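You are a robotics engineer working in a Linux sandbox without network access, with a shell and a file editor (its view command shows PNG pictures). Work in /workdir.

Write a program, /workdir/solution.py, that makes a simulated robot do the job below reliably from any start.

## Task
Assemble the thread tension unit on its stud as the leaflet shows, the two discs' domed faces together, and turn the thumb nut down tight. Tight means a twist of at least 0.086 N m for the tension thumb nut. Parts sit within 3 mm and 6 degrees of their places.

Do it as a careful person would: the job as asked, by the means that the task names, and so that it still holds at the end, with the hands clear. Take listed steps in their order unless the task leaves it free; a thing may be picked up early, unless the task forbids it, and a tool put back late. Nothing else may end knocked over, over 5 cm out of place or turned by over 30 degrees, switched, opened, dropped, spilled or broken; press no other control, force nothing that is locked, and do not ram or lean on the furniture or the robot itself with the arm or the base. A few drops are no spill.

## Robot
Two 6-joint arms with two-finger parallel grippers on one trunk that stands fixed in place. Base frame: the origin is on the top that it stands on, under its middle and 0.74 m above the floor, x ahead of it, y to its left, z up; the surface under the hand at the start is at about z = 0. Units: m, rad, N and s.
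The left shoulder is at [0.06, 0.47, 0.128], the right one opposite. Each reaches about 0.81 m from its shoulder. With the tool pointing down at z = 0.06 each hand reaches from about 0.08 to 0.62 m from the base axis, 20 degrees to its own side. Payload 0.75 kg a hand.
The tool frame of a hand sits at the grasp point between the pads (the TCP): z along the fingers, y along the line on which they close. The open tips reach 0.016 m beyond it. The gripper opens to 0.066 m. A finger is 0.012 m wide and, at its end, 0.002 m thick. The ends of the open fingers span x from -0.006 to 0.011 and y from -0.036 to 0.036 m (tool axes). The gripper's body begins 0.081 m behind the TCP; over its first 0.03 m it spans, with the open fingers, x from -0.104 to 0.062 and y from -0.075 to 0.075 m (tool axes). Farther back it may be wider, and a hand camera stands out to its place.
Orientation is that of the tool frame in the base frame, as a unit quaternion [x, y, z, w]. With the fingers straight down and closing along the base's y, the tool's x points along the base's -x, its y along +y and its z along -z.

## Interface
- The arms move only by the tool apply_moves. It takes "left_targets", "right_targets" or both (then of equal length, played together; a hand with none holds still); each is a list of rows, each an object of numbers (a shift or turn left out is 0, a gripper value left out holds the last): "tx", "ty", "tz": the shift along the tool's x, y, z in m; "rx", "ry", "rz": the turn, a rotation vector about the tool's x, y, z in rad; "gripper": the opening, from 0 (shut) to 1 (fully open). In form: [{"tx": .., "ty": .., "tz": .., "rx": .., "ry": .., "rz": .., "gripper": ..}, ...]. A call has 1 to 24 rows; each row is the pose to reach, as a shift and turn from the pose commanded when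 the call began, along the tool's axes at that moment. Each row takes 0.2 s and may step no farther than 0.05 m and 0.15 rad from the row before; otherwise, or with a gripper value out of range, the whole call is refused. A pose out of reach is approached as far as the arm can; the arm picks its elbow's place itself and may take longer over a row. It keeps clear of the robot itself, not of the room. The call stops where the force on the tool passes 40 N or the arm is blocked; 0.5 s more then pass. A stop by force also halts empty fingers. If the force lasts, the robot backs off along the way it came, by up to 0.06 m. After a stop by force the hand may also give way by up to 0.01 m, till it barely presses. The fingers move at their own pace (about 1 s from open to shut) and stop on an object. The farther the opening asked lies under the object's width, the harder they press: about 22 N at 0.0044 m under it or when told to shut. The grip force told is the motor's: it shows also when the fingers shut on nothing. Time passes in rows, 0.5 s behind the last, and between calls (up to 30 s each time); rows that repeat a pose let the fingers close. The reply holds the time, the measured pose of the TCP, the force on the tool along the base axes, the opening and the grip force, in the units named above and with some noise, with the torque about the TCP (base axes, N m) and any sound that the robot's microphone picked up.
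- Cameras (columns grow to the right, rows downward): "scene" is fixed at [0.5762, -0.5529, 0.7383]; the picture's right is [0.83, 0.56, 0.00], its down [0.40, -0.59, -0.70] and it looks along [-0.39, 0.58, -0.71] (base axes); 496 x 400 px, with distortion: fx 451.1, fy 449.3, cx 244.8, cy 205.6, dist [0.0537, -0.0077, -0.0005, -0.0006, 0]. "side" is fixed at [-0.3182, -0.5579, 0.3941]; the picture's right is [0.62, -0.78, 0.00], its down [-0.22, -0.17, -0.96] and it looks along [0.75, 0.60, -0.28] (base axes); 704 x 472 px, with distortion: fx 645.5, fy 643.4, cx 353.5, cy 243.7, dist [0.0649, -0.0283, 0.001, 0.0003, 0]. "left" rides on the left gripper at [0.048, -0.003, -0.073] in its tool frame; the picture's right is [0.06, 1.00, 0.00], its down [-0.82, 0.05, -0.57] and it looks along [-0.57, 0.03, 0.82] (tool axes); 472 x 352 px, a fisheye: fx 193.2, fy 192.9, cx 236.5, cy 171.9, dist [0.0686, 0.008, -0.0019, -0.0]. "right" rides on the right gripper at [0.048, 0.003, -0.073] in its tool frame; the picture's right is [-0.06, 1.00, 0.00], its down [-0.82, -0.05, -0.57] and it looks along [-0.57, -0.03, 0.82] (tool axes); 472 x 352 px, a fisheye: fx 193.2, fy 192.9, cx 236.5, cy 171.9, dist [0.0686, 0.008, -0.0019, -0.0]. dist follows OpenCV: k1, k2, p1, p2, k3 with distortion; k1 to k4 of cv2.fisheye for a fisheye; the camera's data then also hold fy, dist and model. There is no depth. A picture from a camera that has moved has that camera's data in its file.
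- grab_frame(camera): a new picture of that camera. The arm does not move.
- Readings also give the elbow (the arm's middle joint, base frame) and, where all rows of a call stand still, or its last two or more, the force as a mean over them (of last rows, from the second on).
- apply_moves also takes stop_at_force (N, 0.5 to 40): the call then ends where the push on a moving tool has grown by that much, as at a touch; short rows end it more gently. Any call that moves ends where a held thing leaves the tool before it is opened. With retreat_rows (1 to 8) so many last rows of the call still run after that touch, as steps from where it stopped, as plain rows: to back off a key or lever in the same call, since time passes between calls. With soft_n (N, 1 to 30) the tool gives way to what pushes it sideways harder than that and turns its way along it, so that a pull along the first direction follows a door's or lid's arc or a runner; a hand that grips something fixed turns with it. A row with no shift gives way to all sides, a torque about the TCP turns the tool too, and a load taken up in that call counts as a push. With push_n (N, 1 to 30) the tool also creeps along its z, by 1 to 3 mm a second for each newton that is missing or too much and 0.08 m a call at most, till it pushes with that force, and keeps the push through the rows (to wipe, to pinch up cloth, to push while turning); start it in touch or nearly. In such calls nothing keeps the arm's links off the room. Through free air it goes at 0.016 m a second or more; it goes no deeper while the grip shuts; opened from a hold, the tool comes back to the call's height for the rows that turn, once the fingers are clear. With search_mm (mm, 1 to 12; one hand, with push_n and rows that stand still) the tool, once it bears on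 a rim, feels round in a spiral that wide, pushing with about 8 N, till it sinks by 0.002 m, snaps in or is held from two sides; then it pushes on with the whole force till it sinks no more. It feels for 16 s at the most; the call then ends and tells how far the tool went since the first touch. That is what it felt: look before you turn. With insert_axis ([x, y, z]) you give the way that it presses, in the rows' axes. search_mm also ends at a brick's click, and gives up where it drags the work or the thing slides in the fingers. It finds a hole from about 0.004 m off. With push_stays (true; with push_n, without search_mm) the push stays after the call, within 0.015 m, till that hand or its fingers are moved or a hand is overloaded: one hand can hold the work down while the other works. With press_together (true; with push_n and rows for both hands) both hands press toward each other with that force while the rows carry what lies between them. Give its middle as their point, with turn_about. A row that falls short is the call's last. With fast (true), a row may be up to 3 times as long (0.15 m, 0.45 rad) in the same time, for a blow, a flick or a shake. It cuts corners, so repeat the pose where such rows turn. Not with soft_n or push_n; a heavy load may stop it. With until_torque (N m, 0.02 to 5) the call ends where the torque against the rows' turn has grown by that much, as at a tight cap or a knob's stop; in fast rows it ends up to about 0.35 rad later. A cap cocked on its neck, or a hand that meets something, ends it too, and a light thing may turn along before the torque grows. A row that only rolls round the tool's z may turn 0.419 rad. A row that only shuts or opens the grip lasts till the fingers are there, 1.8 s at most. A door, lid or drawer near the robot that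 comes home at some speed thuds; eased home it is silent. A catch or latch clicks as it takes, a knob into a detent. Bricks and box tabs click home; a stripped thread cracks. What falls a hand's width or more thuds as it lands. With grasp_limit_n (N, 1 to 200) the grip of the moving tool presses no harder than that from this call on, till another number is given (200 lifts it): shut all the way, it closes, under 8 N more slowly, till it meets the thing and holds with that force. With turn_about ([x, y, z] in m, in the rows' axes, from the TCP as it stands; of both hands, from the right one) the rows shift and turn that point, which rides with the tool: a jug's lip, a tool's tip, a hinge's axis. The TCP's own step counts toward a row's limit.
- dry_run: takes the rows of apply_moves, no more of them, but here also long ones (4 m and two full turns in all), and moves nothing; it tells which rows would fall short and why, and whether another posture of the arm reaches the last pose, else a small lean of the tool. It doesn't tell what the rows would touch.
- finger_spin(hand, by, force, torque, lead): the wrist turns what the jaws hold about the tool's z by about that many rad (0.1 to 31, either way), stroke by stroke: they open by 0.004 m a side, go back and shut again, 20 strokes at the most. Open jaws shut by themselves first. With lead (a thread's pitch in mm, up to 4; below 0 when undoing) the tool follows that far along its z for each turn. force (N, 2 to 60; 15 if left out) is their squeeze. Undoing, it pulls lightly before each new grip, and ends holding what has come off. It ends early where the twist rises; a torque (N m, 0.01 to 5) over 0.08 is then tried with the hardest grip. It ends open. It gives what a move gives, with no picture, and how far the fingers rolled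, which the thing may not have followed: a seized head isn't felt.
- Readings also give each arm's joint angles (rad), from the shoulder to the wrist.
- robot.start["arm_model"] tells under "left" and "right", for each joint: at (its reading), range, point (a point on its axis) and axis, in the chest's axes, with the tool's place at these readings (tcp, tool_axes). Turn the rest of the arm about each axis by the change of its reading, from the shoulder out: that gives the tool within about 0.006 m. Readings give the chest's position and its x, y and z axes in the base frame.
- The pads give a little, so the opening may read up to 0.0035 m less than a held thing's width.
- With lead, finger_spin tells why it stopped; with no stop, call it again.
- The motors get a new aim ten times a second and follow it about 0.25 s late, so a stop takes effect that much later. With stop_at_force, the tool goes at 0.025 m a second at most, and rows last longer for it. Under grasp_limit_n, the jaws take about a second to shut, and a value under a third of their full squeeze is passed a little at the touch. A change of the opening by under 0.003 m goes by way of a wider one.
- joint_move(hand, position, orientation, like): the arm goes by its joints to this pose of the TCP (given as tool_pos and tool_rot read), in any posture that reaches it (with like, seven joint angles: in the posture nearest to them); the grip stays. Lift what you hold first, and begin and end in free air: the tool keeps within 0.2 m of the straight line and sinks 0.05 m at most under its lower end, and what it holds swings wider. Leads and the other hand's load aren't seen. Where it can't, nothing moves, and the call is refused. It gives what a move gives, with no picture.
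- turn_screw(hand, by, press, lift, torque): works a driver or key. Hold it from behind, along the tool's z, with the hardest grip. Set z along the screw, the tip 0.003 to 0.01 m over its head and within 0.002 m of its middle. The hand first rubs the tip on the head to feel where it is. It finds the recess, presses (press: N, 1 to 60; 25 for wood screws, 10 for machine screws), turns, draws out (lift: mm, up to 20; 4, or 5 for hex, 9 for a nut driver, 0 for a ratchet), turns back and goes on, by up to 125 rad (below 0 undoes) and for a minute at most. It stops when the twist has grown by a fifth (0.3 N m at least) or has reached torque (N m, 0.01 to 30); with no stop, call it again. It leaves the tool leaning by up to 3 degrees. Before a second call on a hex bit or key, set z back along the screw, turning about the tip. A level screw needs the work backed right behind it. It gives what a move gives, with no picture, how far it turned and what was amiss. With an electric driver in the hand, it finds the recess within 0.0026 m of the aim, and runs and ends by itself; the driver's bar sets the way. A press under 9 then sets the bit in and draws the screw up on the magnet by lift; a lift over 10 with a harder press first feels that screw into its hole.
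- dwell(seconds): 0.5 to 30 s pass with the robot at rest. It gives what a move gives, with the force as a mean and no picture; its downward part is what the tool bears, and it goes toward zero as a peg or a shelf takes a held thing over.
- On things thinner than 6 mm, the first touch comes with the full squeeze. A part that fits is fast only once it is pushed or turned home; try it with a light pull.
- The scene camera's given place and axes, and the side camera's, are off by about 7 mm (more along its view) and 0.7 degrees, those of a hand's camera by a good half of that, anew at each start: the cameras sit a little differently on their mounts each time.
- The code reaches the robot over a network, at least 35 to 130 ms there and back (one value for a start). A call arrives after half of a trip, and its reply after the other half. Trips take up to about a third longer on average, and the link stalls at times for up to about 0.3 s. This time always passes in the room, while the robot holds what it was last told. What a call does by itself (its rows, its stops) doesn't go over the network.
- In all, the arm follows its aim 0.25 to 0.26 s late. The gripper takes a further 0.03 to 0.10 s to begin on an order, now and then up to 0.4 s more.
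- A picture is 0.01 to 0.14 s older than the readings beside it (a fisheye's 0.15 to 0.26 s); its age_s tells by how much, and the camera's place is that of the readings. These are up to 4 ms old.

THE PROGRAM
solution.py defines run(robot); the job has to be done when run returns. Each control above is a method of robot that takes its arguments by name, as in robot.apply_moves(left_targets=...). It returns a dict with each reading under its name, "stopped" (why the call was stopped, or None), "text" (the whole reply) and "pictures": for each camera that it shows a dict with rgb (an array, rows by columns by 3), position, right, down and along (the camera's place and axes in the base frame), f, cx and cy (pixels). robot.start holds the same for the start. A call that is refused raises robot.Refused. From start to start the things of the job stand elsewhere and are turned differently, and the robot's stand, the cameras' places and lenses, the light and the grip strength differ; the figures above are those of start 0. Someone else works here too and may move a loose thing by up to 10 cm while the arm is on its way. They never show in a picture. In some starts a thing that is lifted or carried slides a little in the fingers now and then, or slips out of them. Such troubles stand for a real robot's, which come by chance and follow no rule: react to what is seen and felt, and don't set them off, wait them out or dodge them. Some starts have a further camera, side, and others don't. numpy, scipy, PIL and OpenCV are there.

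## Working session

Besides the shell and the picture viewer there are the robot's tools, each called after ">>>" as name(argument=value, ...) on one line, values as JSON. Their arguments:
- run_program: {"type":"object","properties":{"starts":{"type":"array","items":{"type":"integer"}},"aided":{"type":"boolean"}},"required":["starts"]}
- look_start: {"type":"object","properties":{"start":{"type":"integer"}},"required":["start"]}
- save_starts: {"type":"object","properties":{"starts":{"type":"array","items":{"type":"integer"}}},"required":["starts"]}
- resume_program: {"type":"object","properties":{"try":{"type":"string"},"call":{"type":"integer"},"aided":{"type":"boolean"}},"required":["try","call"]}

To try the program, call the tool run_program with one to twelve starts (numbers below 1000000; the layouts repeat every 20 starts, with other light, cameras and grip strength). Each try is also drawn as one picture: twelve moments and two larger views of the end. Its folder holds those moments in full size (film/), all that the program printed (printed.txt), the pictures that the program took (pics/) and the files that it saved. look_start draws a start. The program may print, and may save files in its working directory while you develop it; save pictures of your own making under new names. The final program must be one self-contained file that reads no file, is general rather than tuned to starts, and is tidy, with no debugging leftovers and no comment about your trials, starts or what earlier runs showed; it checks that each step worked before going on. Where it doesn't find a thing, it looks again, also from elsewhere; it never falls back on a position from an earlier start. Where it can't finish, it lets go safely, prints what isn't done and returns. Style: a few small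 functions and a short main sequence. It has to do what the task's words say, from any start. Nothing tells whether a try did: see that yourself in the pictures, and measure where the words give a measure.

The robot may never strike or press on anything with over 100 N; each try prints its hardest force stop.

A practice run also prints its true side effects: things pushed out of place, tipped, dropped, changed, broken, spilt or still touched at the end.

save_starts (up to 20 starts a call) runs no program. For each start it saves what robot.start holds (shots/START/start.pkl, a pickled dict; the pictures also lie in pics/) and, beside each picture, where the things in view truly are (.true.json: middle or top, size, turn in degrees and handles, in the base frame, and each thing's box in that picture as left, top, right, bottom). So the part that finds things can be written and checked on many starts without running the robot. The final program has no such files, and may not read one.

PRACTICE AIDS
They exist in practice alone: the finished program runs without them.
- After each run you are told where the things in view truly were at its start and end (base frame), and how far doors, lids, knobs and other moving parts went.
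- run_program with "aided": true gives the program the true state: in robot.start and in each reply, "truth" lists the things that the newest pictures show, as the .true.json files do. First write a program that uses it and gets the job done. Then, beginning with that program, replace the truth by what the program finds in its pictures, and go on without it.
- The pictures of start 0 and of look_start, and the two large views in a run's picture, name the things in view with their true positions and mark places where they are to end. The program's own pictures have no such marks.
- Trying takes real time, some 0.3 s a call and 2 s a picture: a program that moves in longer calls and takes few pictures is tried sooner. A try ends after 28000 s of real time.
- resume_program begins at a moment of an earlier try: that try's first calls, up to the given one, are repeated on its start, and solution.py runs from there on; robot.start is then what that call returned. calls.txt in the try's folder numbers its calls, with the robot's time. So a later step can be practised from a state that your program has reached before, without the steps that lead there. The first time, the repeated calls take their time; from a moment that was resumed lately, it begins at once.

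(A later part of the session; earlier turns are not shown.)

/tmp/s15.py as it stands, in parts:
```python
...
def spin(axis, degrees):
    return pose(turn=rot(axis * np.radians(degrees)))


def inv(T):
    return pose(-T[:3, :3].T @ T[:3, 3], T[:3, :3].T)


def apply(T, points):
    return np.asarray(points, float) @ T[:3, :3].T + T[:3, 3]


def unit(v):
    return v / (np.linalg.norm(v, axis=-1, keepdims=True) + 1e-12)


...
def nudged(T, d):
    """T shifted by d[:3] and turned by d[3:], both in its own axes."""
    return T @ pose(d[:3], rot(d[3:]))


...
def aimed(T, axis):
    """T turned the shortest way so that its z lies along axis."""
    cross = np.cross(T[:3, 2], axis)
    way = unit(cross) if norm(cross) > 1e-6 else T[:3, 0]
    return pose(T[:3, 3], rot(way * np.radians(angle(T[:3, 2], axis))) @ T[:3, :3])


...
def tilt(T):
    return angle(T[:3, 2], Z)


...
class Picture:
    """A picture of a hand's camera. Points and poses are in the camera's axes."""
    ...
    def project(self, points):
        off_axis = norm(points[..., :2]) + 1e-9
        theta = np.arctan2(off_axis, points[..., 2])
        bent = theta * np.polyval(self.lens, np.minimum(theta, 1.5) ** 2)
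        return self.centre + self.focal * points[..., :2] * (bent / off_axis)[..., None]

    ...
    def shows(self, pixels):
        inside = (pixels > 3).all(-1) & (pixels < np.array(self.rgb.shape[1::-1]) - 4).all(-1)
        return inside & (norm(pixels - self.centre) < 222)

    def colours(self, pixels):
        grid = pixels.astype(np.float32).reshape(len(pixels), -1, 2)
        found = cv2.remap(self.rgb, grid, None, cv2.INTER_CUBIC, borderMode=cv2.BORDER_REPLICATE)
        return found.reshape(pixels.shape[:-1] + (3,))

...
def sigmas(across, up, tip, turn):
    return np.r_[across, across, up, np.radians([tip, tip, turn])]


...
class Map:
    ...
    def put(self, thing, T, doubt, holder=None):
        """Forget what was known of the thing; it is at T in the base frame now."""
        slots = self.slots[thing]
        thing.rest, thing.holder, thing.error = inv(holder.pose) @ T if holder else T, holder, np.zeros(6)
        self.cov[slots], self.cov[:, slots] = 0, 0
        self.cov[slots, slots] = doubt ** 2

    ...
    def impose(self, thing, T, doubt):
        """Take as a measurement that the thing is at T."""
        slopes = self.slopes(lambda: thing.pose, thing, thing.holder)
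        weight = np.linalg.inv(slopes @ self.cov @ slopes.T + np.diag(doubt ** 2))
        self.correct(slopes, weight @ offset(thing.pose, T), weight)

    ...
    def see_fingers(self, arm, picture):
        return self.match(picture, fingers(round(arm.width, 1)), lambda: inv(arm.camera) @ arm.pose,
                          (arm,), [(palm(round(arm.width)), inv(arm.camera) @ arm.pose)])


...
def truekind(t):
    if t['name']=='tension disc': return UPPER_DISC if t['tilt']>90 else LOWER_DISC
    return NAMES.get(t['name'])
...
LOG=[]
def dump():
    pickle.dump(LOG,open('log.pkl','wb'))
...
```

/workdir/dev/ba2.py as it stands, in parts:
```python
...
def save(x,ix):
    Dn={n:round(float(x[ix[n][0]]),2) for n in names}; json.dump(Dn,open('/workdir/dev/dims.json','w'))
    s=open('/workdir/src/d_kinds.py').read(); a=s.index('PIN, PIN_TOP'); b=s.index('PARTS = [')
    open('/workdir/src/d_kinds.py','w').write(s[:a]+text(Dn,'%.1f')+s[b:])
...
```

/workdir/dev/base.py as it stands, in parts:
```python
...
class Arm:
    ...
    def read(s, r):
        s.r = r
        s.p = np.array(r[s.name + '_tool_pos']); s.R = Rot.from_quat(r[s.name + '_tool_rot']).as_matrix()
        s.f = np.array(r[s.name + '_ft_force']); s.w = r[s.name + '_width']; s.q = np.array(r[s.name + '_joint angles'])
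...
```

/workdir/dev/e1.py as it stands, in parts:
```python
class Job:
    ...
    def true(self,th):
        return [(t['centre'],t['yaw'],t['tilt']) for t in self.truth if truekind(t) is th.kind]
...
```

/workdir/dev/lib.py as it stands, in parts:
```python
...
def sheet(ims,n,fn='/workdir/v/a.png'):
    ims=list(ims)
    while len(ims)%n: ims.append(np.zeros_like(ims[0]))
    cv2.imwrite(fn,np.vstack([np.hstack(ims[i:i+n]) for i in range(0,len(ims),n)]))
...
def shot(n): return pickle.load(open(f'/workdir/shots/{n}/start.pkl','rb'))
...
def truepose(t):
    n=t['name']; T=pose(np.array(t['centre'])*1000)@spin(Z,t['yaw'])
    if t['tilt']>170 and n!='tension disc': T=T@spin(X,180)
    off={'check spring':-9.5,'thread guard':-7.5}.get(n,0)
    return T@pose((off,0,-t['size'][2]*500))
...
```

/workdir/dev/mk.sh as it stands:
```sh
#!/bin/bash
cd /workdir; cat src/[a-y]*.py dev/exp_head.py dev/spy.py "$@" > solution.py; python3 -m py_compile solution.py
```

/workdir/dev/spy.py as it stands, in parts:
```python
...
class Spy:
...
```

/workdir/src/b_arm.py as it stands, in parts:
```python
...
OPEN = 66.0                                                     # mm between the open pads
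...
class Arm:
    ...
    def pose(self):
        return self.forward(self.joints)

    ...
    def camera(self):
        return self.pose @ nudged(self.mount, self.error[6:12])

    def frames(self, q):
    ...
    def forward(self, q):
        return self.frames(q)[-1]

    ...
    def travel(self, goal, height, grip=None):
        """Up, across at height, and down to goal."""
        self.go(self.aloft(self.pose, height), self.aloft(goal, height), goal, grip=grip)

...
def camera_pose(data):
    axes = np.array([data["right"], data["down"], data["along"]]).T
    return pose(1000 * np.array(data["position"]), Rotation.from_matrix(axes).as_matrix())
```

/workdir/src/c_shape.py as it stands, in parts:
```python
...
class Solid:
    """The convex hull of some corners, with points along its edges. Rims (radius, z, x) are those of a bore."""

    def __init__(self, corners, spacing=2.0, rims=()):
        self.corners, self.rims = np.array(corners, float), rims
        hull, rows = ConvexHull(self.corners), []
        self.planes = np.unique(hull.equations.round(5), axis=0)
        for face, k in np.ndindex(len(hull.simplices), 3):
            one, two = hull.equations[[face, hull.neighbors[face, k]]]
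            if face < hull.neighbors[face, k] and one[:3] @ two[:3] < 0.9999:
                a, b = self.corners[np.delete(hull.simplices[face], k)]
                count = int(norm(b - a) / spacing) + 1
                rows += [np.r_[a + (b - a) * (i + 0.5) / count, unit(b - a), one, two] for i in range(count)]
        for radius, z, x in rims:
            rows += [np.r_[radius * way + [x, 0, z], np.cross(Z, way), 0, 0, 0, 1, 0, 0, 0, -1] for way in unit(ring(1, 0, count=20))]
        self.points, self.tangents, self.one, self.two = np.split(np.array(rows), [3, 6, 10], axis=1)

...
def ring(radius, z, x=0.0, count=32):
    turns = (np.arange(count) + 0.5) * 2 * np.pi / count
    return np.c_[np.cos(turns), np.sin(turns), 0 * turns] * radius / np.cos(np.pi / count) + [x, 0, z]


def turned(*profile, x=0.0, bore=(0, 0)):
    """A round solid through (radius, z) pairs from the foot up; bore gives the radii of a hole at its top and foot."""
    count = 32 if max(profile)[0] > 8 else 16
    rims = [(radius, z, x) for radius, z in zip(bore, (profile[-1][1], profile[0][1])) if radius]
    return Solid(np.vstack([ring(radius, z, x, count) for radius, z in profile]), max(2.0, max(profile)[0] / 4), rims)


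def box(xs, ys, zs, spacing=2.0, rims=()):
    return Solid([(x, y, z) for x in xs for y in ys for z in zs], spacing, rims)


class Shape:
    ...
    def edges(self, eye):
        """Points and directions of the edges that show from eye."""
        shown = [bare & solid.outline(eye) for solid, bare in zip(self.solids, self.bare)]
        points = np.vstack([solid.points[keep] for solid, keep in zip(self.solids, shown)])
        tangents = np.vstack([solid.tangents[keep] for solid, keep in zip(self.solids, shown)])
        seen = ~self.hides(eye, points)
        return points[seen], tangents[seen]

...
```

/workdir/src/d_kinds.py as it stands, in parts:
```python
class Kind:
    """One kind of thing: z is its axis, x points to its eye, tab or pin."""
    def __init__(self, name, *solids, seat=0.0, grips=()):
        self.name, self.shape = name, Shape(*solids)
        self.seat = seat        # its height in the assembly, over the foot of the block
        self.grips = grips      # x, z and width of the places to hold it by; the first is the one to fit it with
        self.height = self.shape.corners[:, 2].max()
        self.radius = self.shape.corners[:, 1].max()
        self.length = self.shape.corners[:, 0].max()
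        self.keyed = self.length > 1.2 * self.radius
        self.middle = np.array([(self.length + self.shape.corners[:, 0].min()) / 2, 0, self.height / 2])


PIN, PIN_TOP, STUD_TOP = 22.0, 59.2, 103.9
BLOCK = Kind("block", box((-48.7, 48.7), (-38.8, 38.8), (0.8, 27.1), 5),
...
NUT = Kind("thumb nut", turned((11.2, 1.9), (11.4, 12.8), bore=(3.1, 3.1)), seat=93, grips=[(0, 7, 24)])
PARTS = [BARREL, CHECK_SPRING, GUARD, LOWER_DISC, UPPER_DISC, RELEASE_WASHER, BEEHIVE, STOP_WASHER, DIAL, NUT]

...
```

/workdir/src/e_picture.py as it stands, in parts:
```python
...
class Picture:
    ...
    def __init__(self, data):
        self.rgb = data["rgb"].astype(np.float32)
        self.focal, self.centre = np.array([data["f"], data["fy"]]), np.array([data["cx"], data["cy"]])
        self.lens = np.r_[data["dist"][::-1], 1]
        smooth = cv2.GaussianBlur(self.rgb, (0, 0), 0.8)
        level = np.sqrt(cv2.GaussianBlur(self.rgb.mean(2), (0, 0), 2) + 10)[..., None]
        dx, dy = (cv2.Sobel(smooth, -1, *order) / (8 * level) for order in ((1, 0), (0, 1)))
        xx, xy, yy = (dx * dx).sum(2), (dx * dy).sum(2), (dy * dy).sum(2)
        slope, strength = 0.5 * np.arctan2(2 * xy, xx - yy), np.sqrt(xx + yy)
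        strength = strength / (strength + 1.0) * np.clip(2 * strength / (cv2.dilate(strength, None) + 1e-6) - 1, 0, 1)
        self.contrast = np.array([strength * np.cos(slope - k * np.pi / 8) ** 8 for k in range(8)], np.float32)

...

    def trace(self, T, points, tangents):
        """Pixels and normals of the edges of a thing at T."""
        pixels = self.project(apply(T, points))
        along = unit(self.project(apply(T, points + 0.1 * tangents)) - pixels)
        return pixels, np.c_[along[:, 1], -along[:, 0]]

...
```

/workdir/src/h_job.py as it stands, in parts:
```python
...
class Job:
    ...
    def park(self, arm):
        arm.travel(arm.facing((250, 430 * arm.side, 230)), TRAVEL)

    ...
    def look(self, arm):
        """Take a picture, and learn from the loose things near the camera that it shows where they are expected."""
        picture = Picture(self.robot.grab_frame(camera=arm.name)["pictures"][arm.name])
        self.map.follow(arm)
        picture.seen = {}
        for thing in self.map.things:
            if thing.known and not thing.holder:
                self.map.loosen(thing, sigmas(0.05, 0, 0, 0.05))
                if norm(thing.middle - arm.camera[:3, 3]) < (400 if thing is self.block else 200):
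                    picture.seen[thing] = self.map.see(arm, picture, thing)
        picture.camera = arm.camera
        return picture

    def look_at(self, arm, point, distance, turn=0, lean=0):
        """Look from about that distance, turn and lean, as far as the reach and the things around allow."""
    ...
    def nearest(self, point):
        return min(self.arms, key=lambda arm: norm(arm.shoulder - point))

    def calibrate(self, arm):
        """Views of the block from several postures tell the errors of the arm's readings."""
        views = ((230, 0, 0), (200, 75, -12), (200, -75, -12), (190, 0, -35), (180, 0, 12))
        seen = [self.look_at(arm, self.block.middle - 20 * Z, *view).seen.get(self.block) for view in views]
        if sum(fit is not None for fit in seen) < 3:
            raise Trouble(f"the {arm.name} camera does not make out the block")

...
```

>>> resume_program(try="015_start2", call=369, aided=true)

```text
start 2: the program ran to its end; ended at 944 s after 165 calls; force stops 0; side effects: none; picture: runs/018_start2/film.png
truly, at the start (base frame, m): tension stud block middle [0.268, 0.015, 0.064], turned -79.0 degrees; spring barrel middle [0.42, 0.147, 0.021], turned -115.0 degrees; check spring middle [0.274, 0.205, 0.025], turned 0.0 degrees; thread guard middle [0.237, 0.355, 0.019], turned -163.0 degrees; tension disc middle [0.355, 0.14, 0.023], turned -90.0 degrees; tension disc middle [0.355, 0.22, 0.023], turned -90.0 degrees; release washer middle [0.265, -0.145, 0.023], turned -90.0 degrees; beehive spring middle [0.356, -0.118, 0.019], turned -92.0 degrees; stop washer middle [0.265, -0.3, 0.023], turned -90.0 degrees; numbered dial middle [0.355, -0.16, 0.018], turned -90.0 degrees; tension thumb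 nut middle [0.396, -0.008, 0.019], turned 76.0 degrees; tension unit board middle [0.35, -0.01, 0.014], turned -90.0 degrees; tension unit leaflet middle [0.616, 0.001, 0.133], turned -90.0 degrees; red t-shirt middle [0.315, 0.526, 0.036]; cream mending basket middle [0.31, 0.524, 0.03], turned -90.0 degrees
truly, at the end (base frame, m): tension stud block middle [0.269, 0.011, 0.064], turned -80.0 degrees; spring barrel middle [0.269, 0.011, 0.052], turned -152.0 degrees; thread guard middle [0.27, 0.003, 0.067], turned -80.0 degrees; tension disc middle [0.269, 0.011, 0.066], turned -119.0 degrees; tension disc middle [0.269, 0.011, 0.07], turned -118.0 degrees; release washer middle [0.259, 0.093, 0.014], turned 85.0 degrees; beehive spring middle [0.269, 0.011, 0.079], turned -40.0 degrees; stop washer middle [0.272, 0.043, 0.042], turned -176.0 degrees; numbered dial middle [0.269, 0.011, 0.092], turned -42.0 degrees; tension thumb nut middle [0.269, 0.011, 0.112], turned 160.0 degrees; tension unit board middle [0.35, -0.01, 0.014], turned -90.0 degrees; red t-shirt middle [0.315, 0.526, 0.036]; cream mending basket middle [0.31, 0.524, 0.03], turned -90.0 degrees; tension unit leaflet middle [0.616, 0.001, 0.133], turned -90.0 degrees; folded red t-shirt middle [0.065, 0.7, 0.031], turned -89.0 degrees; folded red t-shirt middle [0.075, 0.704, 0.01], turned -91.0 degrees
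   pick    held [ 1.6  0.2 17.5] swing -0 rel [ 47.5 121.2  23.5] tilt 1 T[396, -7, 43] y75 t1
   fit     held [ 1.6  0.2 17.5] swing 0 rel [  0.2   1.  136.6] tilt 0 T[269, 16, 155] y111 t1
   thread  held [ 1.7  0.1 17.4] swing -0 rel [  0.7   1.  110.1] tilt 1 T[270, 16, 128] y111 t0
      wiggle 1.4 5.1
   thread  held [ 2.1 -0.6 16.9] swing 0 rel [  1.1   0.5 100. ] tilt 3 T[268, 15, 118] y110 t0
z 99.7 q6 2.67 tw 0.028 24.0 [3.6 8.  1.7] False
z 99.7 q6 2.66 tw 0.013 24.2 [0.  0.6 3.8] False
z 101.1 q6 2.67 tw -0.003 24.4 [ 2.6  5.1 -0.4] False
z 101.1 q6 2.68 tw -0.046 24.0 [-1.2 -3.   0.7] False
z 99.0 q6 2.67 tw 0.011 24.3 [3.  6.3 0.8] False
z 99.0 q6 2.67 tw -0.02 24.3 [ 0.2 -0.6 -0.4] False
z 97.9 q6 2.68 tw -0.026 24.3 [2.2 4.4 7.1] False
z 97.9 q6 2.67 tw -0.049 24.2 [1.7 1.1 0.1] False
z 96.5 q6 -2.4 tw 0.083 24.5 [-1.1 -2.  -0.3] True
T[268, 15, 112] y169 t0 T[268, 15, 64] y-80 t0
N 6 24.2: lag 0.0091 tw -0.103 23.9 [] lag 0.0098 tw -0.112 24.0 [] lag 0.015 tw -0.131 24.0 [] T[268, 14, 112] y161 t0 T[268, 14, 64] y-80 t0
N 9 24.3: lag 0.0015 tw -0.036 24.0 [] lag 0.0059 tw 0.031 24.0 [] lag 0.0068 tw -0.113 24.2 [] T[268, 15, 112] y161 t0 T[268, 15, 64] y-80 t0
N 12 24.1: lag 0.0071 tw -0.051 23.8 [] lag 0.0096 tw -0.102 23.8 [] lag 0.0144 tw -0.127 23.9 [] T[268, 14, 112] y160 t0 T[268, 14, 64] y-80 t0
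N 16 23.8: lag 0.0062 tw -0.103 23.8 [] lag 0.0074 tw -0.118 23.8 [] lag 0.0103 tw -0.15 23.9 [] T[268, 14, 112] y160 t0 T[268, 14, 64] y-80 t0
N 22 23.9: lag 0.0142 tw -0.161 23.9 [] lag 0.0125 tw -0.105 23.9 [] lag 0.0181 tw -0.187 23.8 [] T[268, 14, 112] y160 t0 T[268, 14, 64] y-80 t0
N 22 23.8: lag 0.0156 tw -0.129 23.9 [] lag 0.0112 tw -0.117 23.9 [] lag 0.0146 tw -0.172 23.8 [] T[268, 14, 112] y160 t0 T[268, 14, 64] y-80 t0
N 200 23.7: lag 0.0135 tw -0.195 23.7 [] lag 0.0157 tw -0.188 23.7 [] lag 0.0268 tw -0.316 23.7 [] T[268, 14, 112] y160 t0 T[268, 14, 64] y-80 t0
: [[1.0, 0.0, 0.0], [0.0, 1.0, 0.0], [0.0, 0.0, 1.0]]
fingers rolled: 0.14
strokes: 2
T[269, 11, 112] y160 t0 T[269, 11, 64] y-80 t0
```

View /workdir/v/a.png

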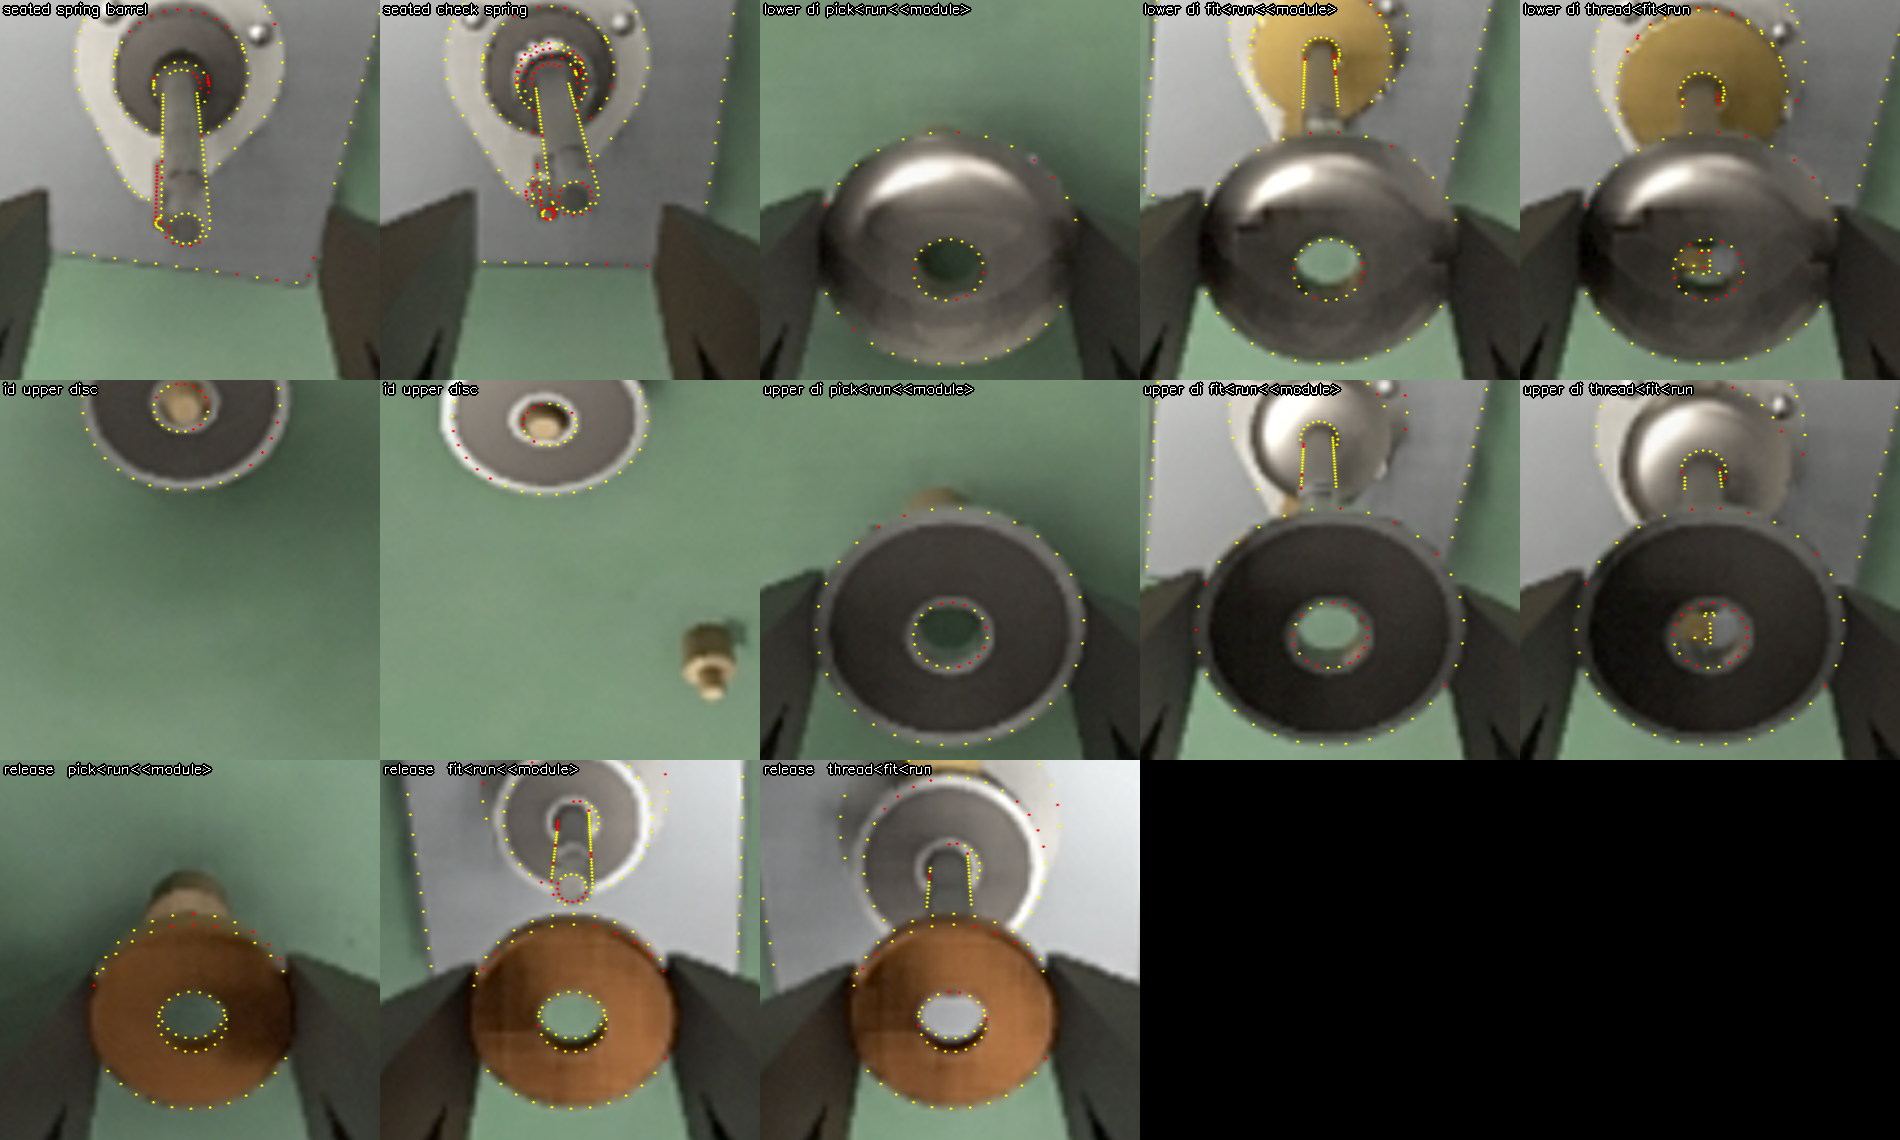

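```bash
cd /workdir; python3 - <<'E'
s=open('/workdir/src/c_shape.py').read()
a=s.index('def turned('); b=s.index('def box(')
s=s[:a]+'''def turned(*profile, x=0.0, rims=()):
    """A round solid through (radius, z) pairs."""
    count = 32 if max(profile)[0] > 8 else 16
    corners = np.vstack([ring(radius, z, x, count) for radius, z in profile])
    return Solid(corners, max(2.0, max(profile)[0] / 4), [(radius, z, x) for radius, z in rims])


'''+s[b:]
s=s.replace('Rims (radius, z, x) are those of a bore.','Rims (radius, z, x) are circles on it; the first is that of a bore.')
s=s.replace('''"""The convex hull of some corners, with points along its edges. Rims (radius, z, x) are circles on it; the first is that of a bore."""''','''"""The convex hull of some corners, with points along its edges and its rims (radius, z, x; a bore's comes first)."""''')
s=s.replace("for way in unit(ring(1, 0, count=20))]","for way in unit(ring(1, 0, count=int(14 + 1.5 * radius)))]")
open('/workdir/src/c_shape.py','w').write(s)
s=open('/workdir/src/d_kinds.py').read(); a=s.index('PIN, PIN_TOP'); b=s.index('PARTS = [')
s=s[:a]+'''def disc(height):
    """A tension disc; height maps a distance from its flat side to z."""
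    return turned(*[(radius, height(z)) for radius, z in ((15, 0.1), (15, 0.8), (11, 2.8), (5, 3.8))],
                  rims=[(radius, height(z)) for radius, z in ((3.7, 3.8), (3.5, 0.1), (4.7, 0.1), (13.7, 0.1))])


PIN, PIN_TOP, STUD_TOP = 22.0, 59.0, 104.0
BLOCK = Kind("block", box((-48.7, 48.7), (-38.8, 38.8), (0.8, 27), 5),
             Solid([p for z in (27, 31) for p in (*ring(21, z), *ring(9, z, PIN))], 5),
             turned((3, 31), (3, STUD_TOP - 1), (2.1, STUD_TOP)), turned((1.9, 31), (1.9, PIN_TOP - 0.9), (1.1, PIN_TOP), x=PIN))
BARREL = Kind("spring barrel", turned((12.9, 0.4), (12.9, 9.5), rims=[(3.5, 0.4)]),
              turned((5, 9.5), (5, 17.6), rims=[(3.5, 17.6)]), seat=31, grips=[(0, 5.5, 25)])
CHECK_SPRING = Kind("check spring", turned((6.8, 1.0), (6.8, 6.7), rims=[(5.5, 6.7), (5.5, 1.0)]),
                    turned((4.1, 6.8), (4.1, 7.2), x=22.2, rims=[(3, 7.2)]),
                    box((6.9, 18.2), (-0.7, 0.7), (6.8, 7.2)), seat=41, grips=[(0, 5.5, 15)])
GUARD = Kind("thread guard", turned((14.9, 0), (14.9, 1.7), rims=[(3.9, 1.7), (3.9, 0)]),
             box((10, 29), (-5.9, 5.9), (0, 1.7), rims=[(2.8, 1.7, PIN), (2.8, 0, PIN)]),
             box((28.5, 29.9), (-5.9, 5.9), (0, 12.5)), seat=49.5, grips=[(28.7, 6, 12), (0, 1, 30)])
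LOWER_DISC = Kind("lower disc", disc(lambda z: z), seat=51, grips=[(0, 0.8, 30)])
UPPER_DISC = Kind("upper disc", disc(lambda z: 4 - z), seat=55, grips=[(0, 3, 30)])
RELEASE_WASHER = Kind("release washer", turned((10.8, 0.6), (10.8, 3.7), rims=[(3.5, 3.7), (3.5, 0.6)]),
                      seat=59, grips=[(0, 2, 21)])
BEEHIVE = Kind("beehive spring", turned((9.1, 0.4), (9.6, 1.1), (5.7, 12.7), (4.8, 13.3), rims=[(4.55, 13.3)]),
               seat=63, grips=[(0, 1.5, 20)])
STOP_WASHER = Kind("stop washer", turned((9, 0.7), (9, 3.3), rims=[(3.45, 3.3), (3.45, 0.7)]), seat=77, grips=[(0, 2, 18)])
DIAL = Kind("numbered dial", turned((17.45, 0.5), (14.7, 11.8), rims=[(3.5, 11.8), (3.5, 0.5)]), seat=81, grips=[(0, 2, 34)])
NUT = Kind("thumb nut", turned((11.35, 1.5), (11.35, 12.75), rims=[(3.1, 12.75), (3.1, 1.5)]), seat=93, grips=[(0, 7, 24)])
'''+s[b:]
s=s.replace("self.height = self.shape.corners[:, 2].max()","self.height = np.ceil(self.shape.corners[:, 2].max())")
open('/workdir/src/d_kinds.py','w').write(s)
E
cat > /tmp/a.py <<'E'
exec(open('/workdir/dev/lib.py').read())
log=pickle.load(open('runs/015_start2/log.pkl','rb'))
ims=[]
G=np.stack(np.meshgrid(np.arange(560,30,-2.),np.arange(470,-470,-2.),[15.],indexing='ij'),-1)[:,:,0]
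for l in log:
    if l['tag']!='survey' or l['arm']!='right': continue
    p=Picture(l['pic']); uv=p.project(apply(inv(l['cam']),G)); o=p.colours(uv)*p.shows(uv)[...,None]
    raw=cv2.resize(l['pic']['rgb'],(355,265))
    ims.append(np.hstack([raw,o.clip(0,255).astype(np.uint8)])[...,::-1])
sheet(ims,2)
E
python3 /tmp/a.py
```

```text
(no output)
```

View /workdir/v/a.png

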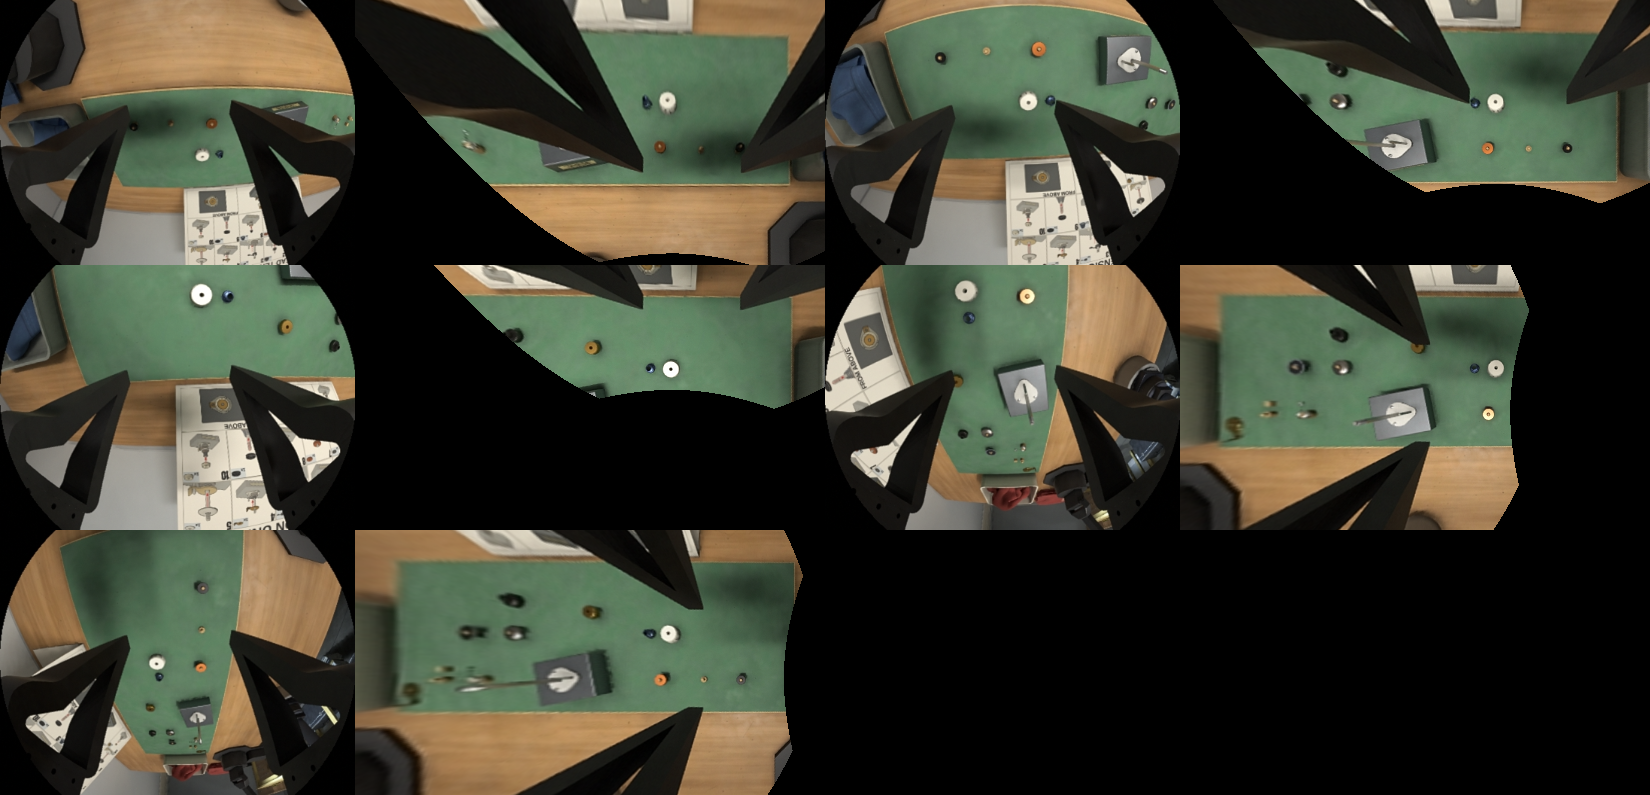

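```bash
cd /workdir; cat > /tmp/a.py <<'E'
exec(open('/workdir/dev/lib.py').read())
G=np.stack(np.meshgrid(np.arange(520,30,-2.),np.arange(420,-420,-2.),[15.],indexing='ij'),-1)[:,:,0]
ims=[]
for n in range(20):
    st=shot(n); o=''
    tr={t['name']:t for f in glob.glob(f'shots/{n}/pics/*.true.json') for t in json.load(open(f))['things']}
    B=truepose(tr['tension stud block'])
    for a in ('left','right'):
        p=Picture(st['pictures'][a]); C=camera_pose(st['pictures'][a])
        uv=p.project(apply(inv(C),G)); im=p.colours(uv)*p.shows(uv)[...,None]
        l=np.log(im[p.shows(uv)]+5); g=l[:,1]-l[:,0]
        f=np.median(l[g>.2],0); w=np.median(l[(g<-.15)&(l[:,1]>4)],0)
        o+=f' | {a[0]} {np.array(st[a+"_tool_pos"])*1000} felt {f[1]:.1f} {f[0]-f[1]:.2f} {f[2]-f[1]:.2f} wood {w[1]:.1f} {w[0]-w[1]:.2f} {w[2]-w[1]:.2f}'
        if n in(4,6,11,13,15,18): ims.append(im.clip(0,255).astype(np.uint8)[...,::-1])
    print(n,o)
sheet(ims,4)
E
python3 /tmp/a.py
```

```text
0  | l [343.4  87.3 232.8] felt 4.8 -0.27 -0.28 wood 4.5 0.27 -0.42 | r [ 310.5 -171.   266.1] felt 4.7 -0.41 -0.18 wood 4.5 0.16 -0.34
1  | l [331.5 125.3 233.5] felt 4.8 -0.32 -0.19 wood 4.8 0.19 -0.30 | r [ 318.1 -156.   272.5] felt 5.0 -0.30 -0.22 wood 4.9 0.25 -0.36
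2  | l [318.7 154.2 234.6] felt 4.8 -0.26 -0.28 wood 4.7 0.29 -0.43 | r [ 328.6 -130.8  233.7] felt 4.8 -0.28 -0.26 wood 4.6 0.27 -0.41
3  | l [279.4  79.3 273. ] felt 4.8 -0.26 nan wood 5.0 0.26 -0.40 | r [ 326.6 -136.1  233.8] felt 4.7 -0.27 -0.29 wood 4.6 0.30 -0.45
4  | l [336.7 109.8 233.2] felt 4.8 -0.28 -0.25 wood 4.8 0.26 -0.38 | r [ 318.7 -154.9  233.8] felt 4.8 -0.26 -0.29 wood 4.7 0.30 -0.44
5  | l [344.5  83.3 258.1] felt 5.0 -0.32 -0.23 wood 5.0 0.21 -0.39 | r [ 321.8 -148.3  234. ] felt 4.9 -0.33 -0.22 wood 4.8 0.21 -0.37
6  | l [324.  144.4 285.8] felt 4.9 -0.29 -0.29 wood 5.0 0.22 -0.40 | r [ 313.4 -164.8  234.6] felt 4.8 -0.25 -0.30 wood 4.6 0.32 -0.46
7  | l [281.2  71.9 267.2] felt 5.1 -0.27 -0.31 wood 5.1 0.25 -0.43 | r [ 332.3 -254.2  274.1] felt 5.0 -0.27 -0.33 wood 4.7 0.26 -0.46
8  | l [322.1 147.5 234. ] felt 4.9 -0.31 -0.25 wood 5.0 0.21 -0.35 | r [ 319.8 -151.6  283.5] felt 4.8 -0.30 -0.24 wood 4.6 0.25 -0.38
9  | l [273.9  96.5 280.9] felt 4.7 -0.25 -0.28 wood 4.9 0.27 -0.41 | r [ 319.3 -152.9  234.4] felt 4.8 -0.29 -0.26 wood 4.7 0.27 -0.42
10  | l [331.9 124.1 233.1] felt 4.8 -0.27 -0.26 wood 4.5 0.29 -0.41 | r [ 321.4 -150.1  272.4] felt 4.8 -0.24 -0.29 wood 4.6 0.33 -0.44
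11  | l [348.9  63.1 232.7] felt 4.9 -0.27 -0.29 wood 4.6 0.30 -0.45 | r [ 376.9 -328.6  266.5] felt 4.9 -0.31 -0.29 wood 4.6 0.27 -0.44
12  | l [329.  131.9 233.8] felt 4.8 -0.28 -0.27 wood 4.6 0.27 -0.41 | r [ 318.2 -155.7  283.2] felt 4.8 -0.29 -0.27 wood 4.6 0.27 -0.43
13  | l [343.9  85.1 232. ] felt 4.9 -0.27 -0.28 wood 5.0 0.23 -0.36 | r [ 325.5 -140.5  275.2] felt 4.9 -0.28 -0.25 wood 4.9 0.25 -0.38
14  | l [333.8 118.5 233.2] felt 4.7 -0.29 -0.21 wood 4.6 0.26 -0.36 | r [ 313.5 -164.9  234.1] felt 4.9 -0.36 -0.18 wood 4.7 0.20 -0.35
15  | l [340.2  99.9 232.9] felt 4.9 -0.30 -0.19 wood 4.6 0.22 -0.34 | r [ 313.2 -165.   234.9] felt 4.9 -0.28 -0.22 wood 4.8 0.25 -0.35
16  | l [334.1 118.2 233.8] felt 4.7 -0.28 -0.31 wood 4.6 0.28 -0.47 | r [ 333.9 -119.   232.6] felt 5.0 -0.29 -0.30 wood 4.8 0.26 -0.45
17  | l [348.6  63.9 232. ] felt 5.0 -0.30 -0.25 wood 4.5 0.26 -0.41 | r [ 307.9 -174.9  234.3] felt 5.0 -0.23 -0.28 wood 5.0 0.29 -0.41
18  | l [289.8  19.1 232.7] felt 5.0 -0.30 -0.28 wood 5.1 0.22 -0.38 | r [ 302.7 -289.2  339.2] felt 5.0 -0.33 -0.26 wood 5.1 0.18 -0.34
19  | l [334.1 119.5 233.6] felt 4.8 -0.34 -0.22 wood 4.6 0.22 -0.38 | r [ 369.2 -270.   234.3] felt 5.0 -0.36 -0.22 wood 4.4 0.21 -0.32/tmp/a.py:11: RuntimeWarning: invalid value encountered in log
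  l=np.log(im[p.shows(uv)]+5); g=l[:,1]-l[:,0]
```

View /workdir/v/a.png

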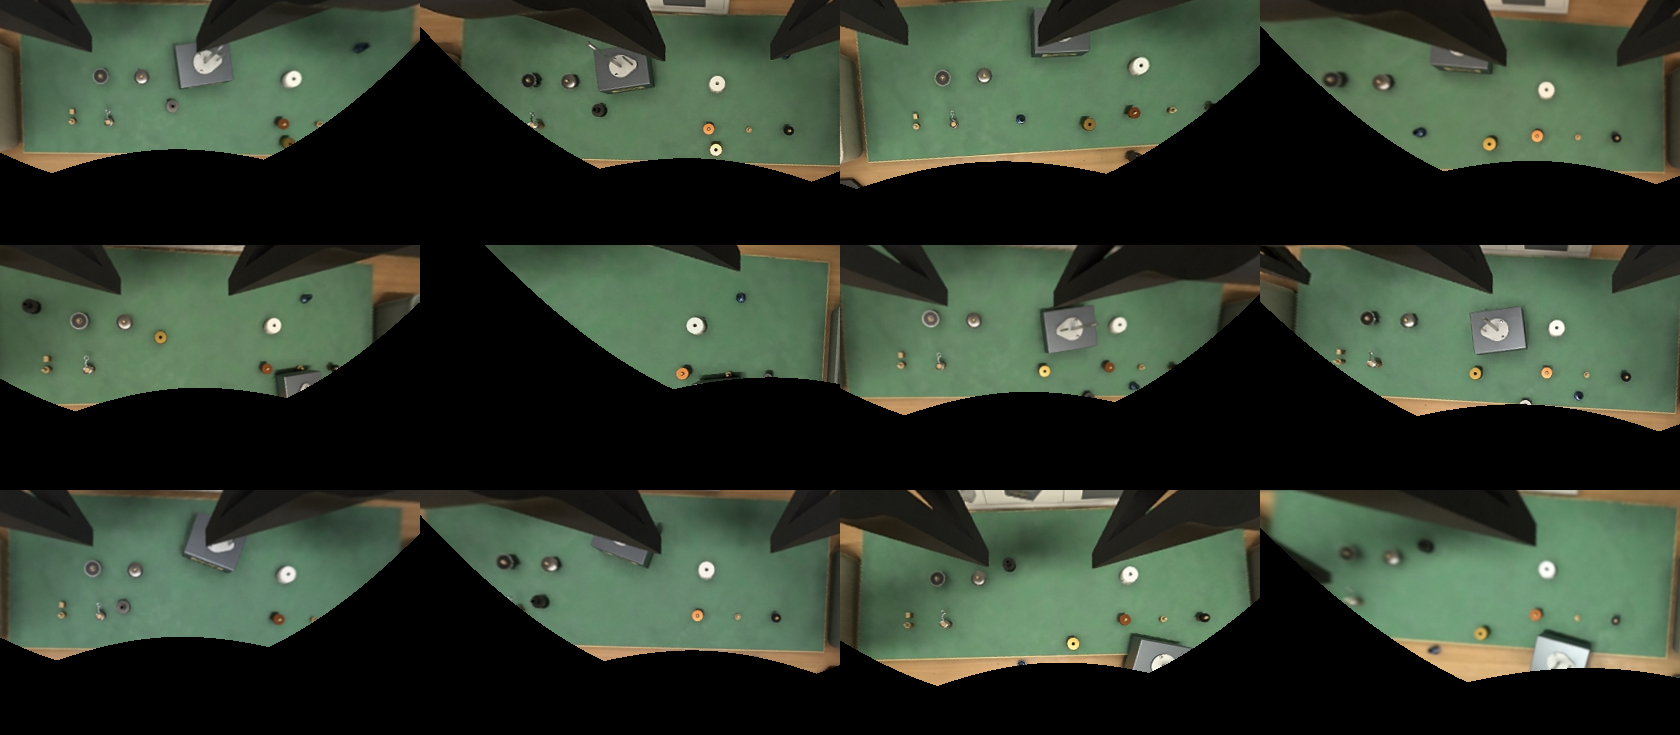

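```bash
cd /workdir; python3 - <<'E'
s=open('/workdir/src/e_picture.py').read()
s=s.replace('''        self.contrast = np.array(''','''        self.balance = np.zeros(3)
        tints = self.tints(self.rgb)
        felt = (tints[..., 1] < -0.18) & (tints[..., 2] < -0.1)
        self.balance = np.median(tints[felt], axis=0) - FELT_TINT if felt.sum() > 2000 else np.array([4.8, 0, 0])
        self.contrast = np.array(''')
s=s.replace('''    def trace(self''','''    def tints(self, colours):
        """Brightness, redness and blueness, on a log scale that is set by the felt."""
        return np.log(np.maximum(colours, 0) + 5) @ np.array([[0, 1, 0], [1, -1, -1], [0, 0, 1]]) - self.balance

    def covered(self, screens):
        """Where the screens (shape, pose) are in the picture."""
        mask = np.zeros(self.rgb.shape[:2], np.uint8)
        for shape, T in screens:
            for solid in shape.solids:
                cv2.fillConvexPoly(mask, cv2.convexHull(self.project(apply(T, solid.points)).astype(np.int32)), 1)
        return cv2.dilate(mask, np.ones((9, 9))) > 0

    def trace(self''')
s=s.replace('''DRAWS =''','''FELT_TINT = np.array([0, -0.28, -0.27])
DRAWS =''')
open('/workdir/src/e_picture.py','w').write(s)
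s=open('/workdir/src/b_arm.py').read()
s=s.replace('''        return self.pose @ nudged(self.mount, self.error[6:12])
''','''        return self.camera_at(self.reading)

    def camera_at(self, reading):
        return self.forward(reading + self.error[:6] + self.error[12:]) @ nudged(self.mount, self.error[6:12])
''')
open('/workdir/src/b_arm.py','w').write(s)
s=open('/workdir/src/h_job.py').read()
s=s.replace("        picture.camera = arm.camera\n","        picture.camera, picture.arm, picture.reading = arm.camera, arm, arm.reading\n")
open('/workdir/src/h_job.py','w').write(s)
E
cat > dev/e5.py <<'E'
def run(robot):
    robot=Spy(robot); J=Job(robot); B=J.block
    for t in robot.start['truth']:
        if truekind(t): TRUTH[truekind(t)]=t
    def survey(poses):
        for A in J.arms:
            for x,y,yaw in poses:
                J.travel(A,pose((x,y*A.side,190))@spin(Z,yaw*A.side)@spin(Y,180),OPEN); J.look(A); LOG[-1]['tag']='survey'
    try:
        for A in J.arms: J.map.see_fingers(A,Picture(robot.start['pictures'][A.name])); J.park(A)
        survey(((390,200,0),(270,200,0),(140,200,0)))
        t=TRUTH[BLOCK]; J.map.put(B,truepose(t),sigmas(5,5,8 if t['tilt'] else 3,3))
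        for A in J.arms[::-1]: J.calibrate(A)
        print(B.pose[:3,3],tilt(B.pose),tr(BLOCK),np.sqrt(J.map.cov.diagonal()[J.map.slots[B]])*[1,1,1,57,57,57])
        if not t['tilt']:
            T=aimed(B.pose,Z); T[2,3]=12; J.map.impose(B,T,sigmas(1e3,.1,.1,1e3))
        survey(((190,90,-90),(190,330,-90),(380,330,-90),(380,90,-90)))
        n=int(abs(t['yaw']))
        todo=[BARREL,GUARD,BEEHIVE,NUT]+[[CHECK_SPRING,LOWER_DISC,UPPER_DISC,RELEASE_WASHER,STOP_WASHER,DIAL][(n+i)%6] for i in (0,2,3)]
        todo=[(k.name,np.array(TRUTH[k]['centre'])*1000) for k in todo if k in TRUTH]+[('peg',np.array([[265,-225,15],[265,300,15]][n%2]))]
        for name,p in sorted(todo,key=lambda a:a[1][1]):
            p=np.r_[p[:2],15]; A=J.nearest(p)
            for v in ((125,0,-15),(125,80,-25)): J.look_at(A,p,*v); LOG[-1]['tag']='id '+name
    finally: dump()
E
dev/mk.sh dev/e5.py
```

```text
(no output)
```

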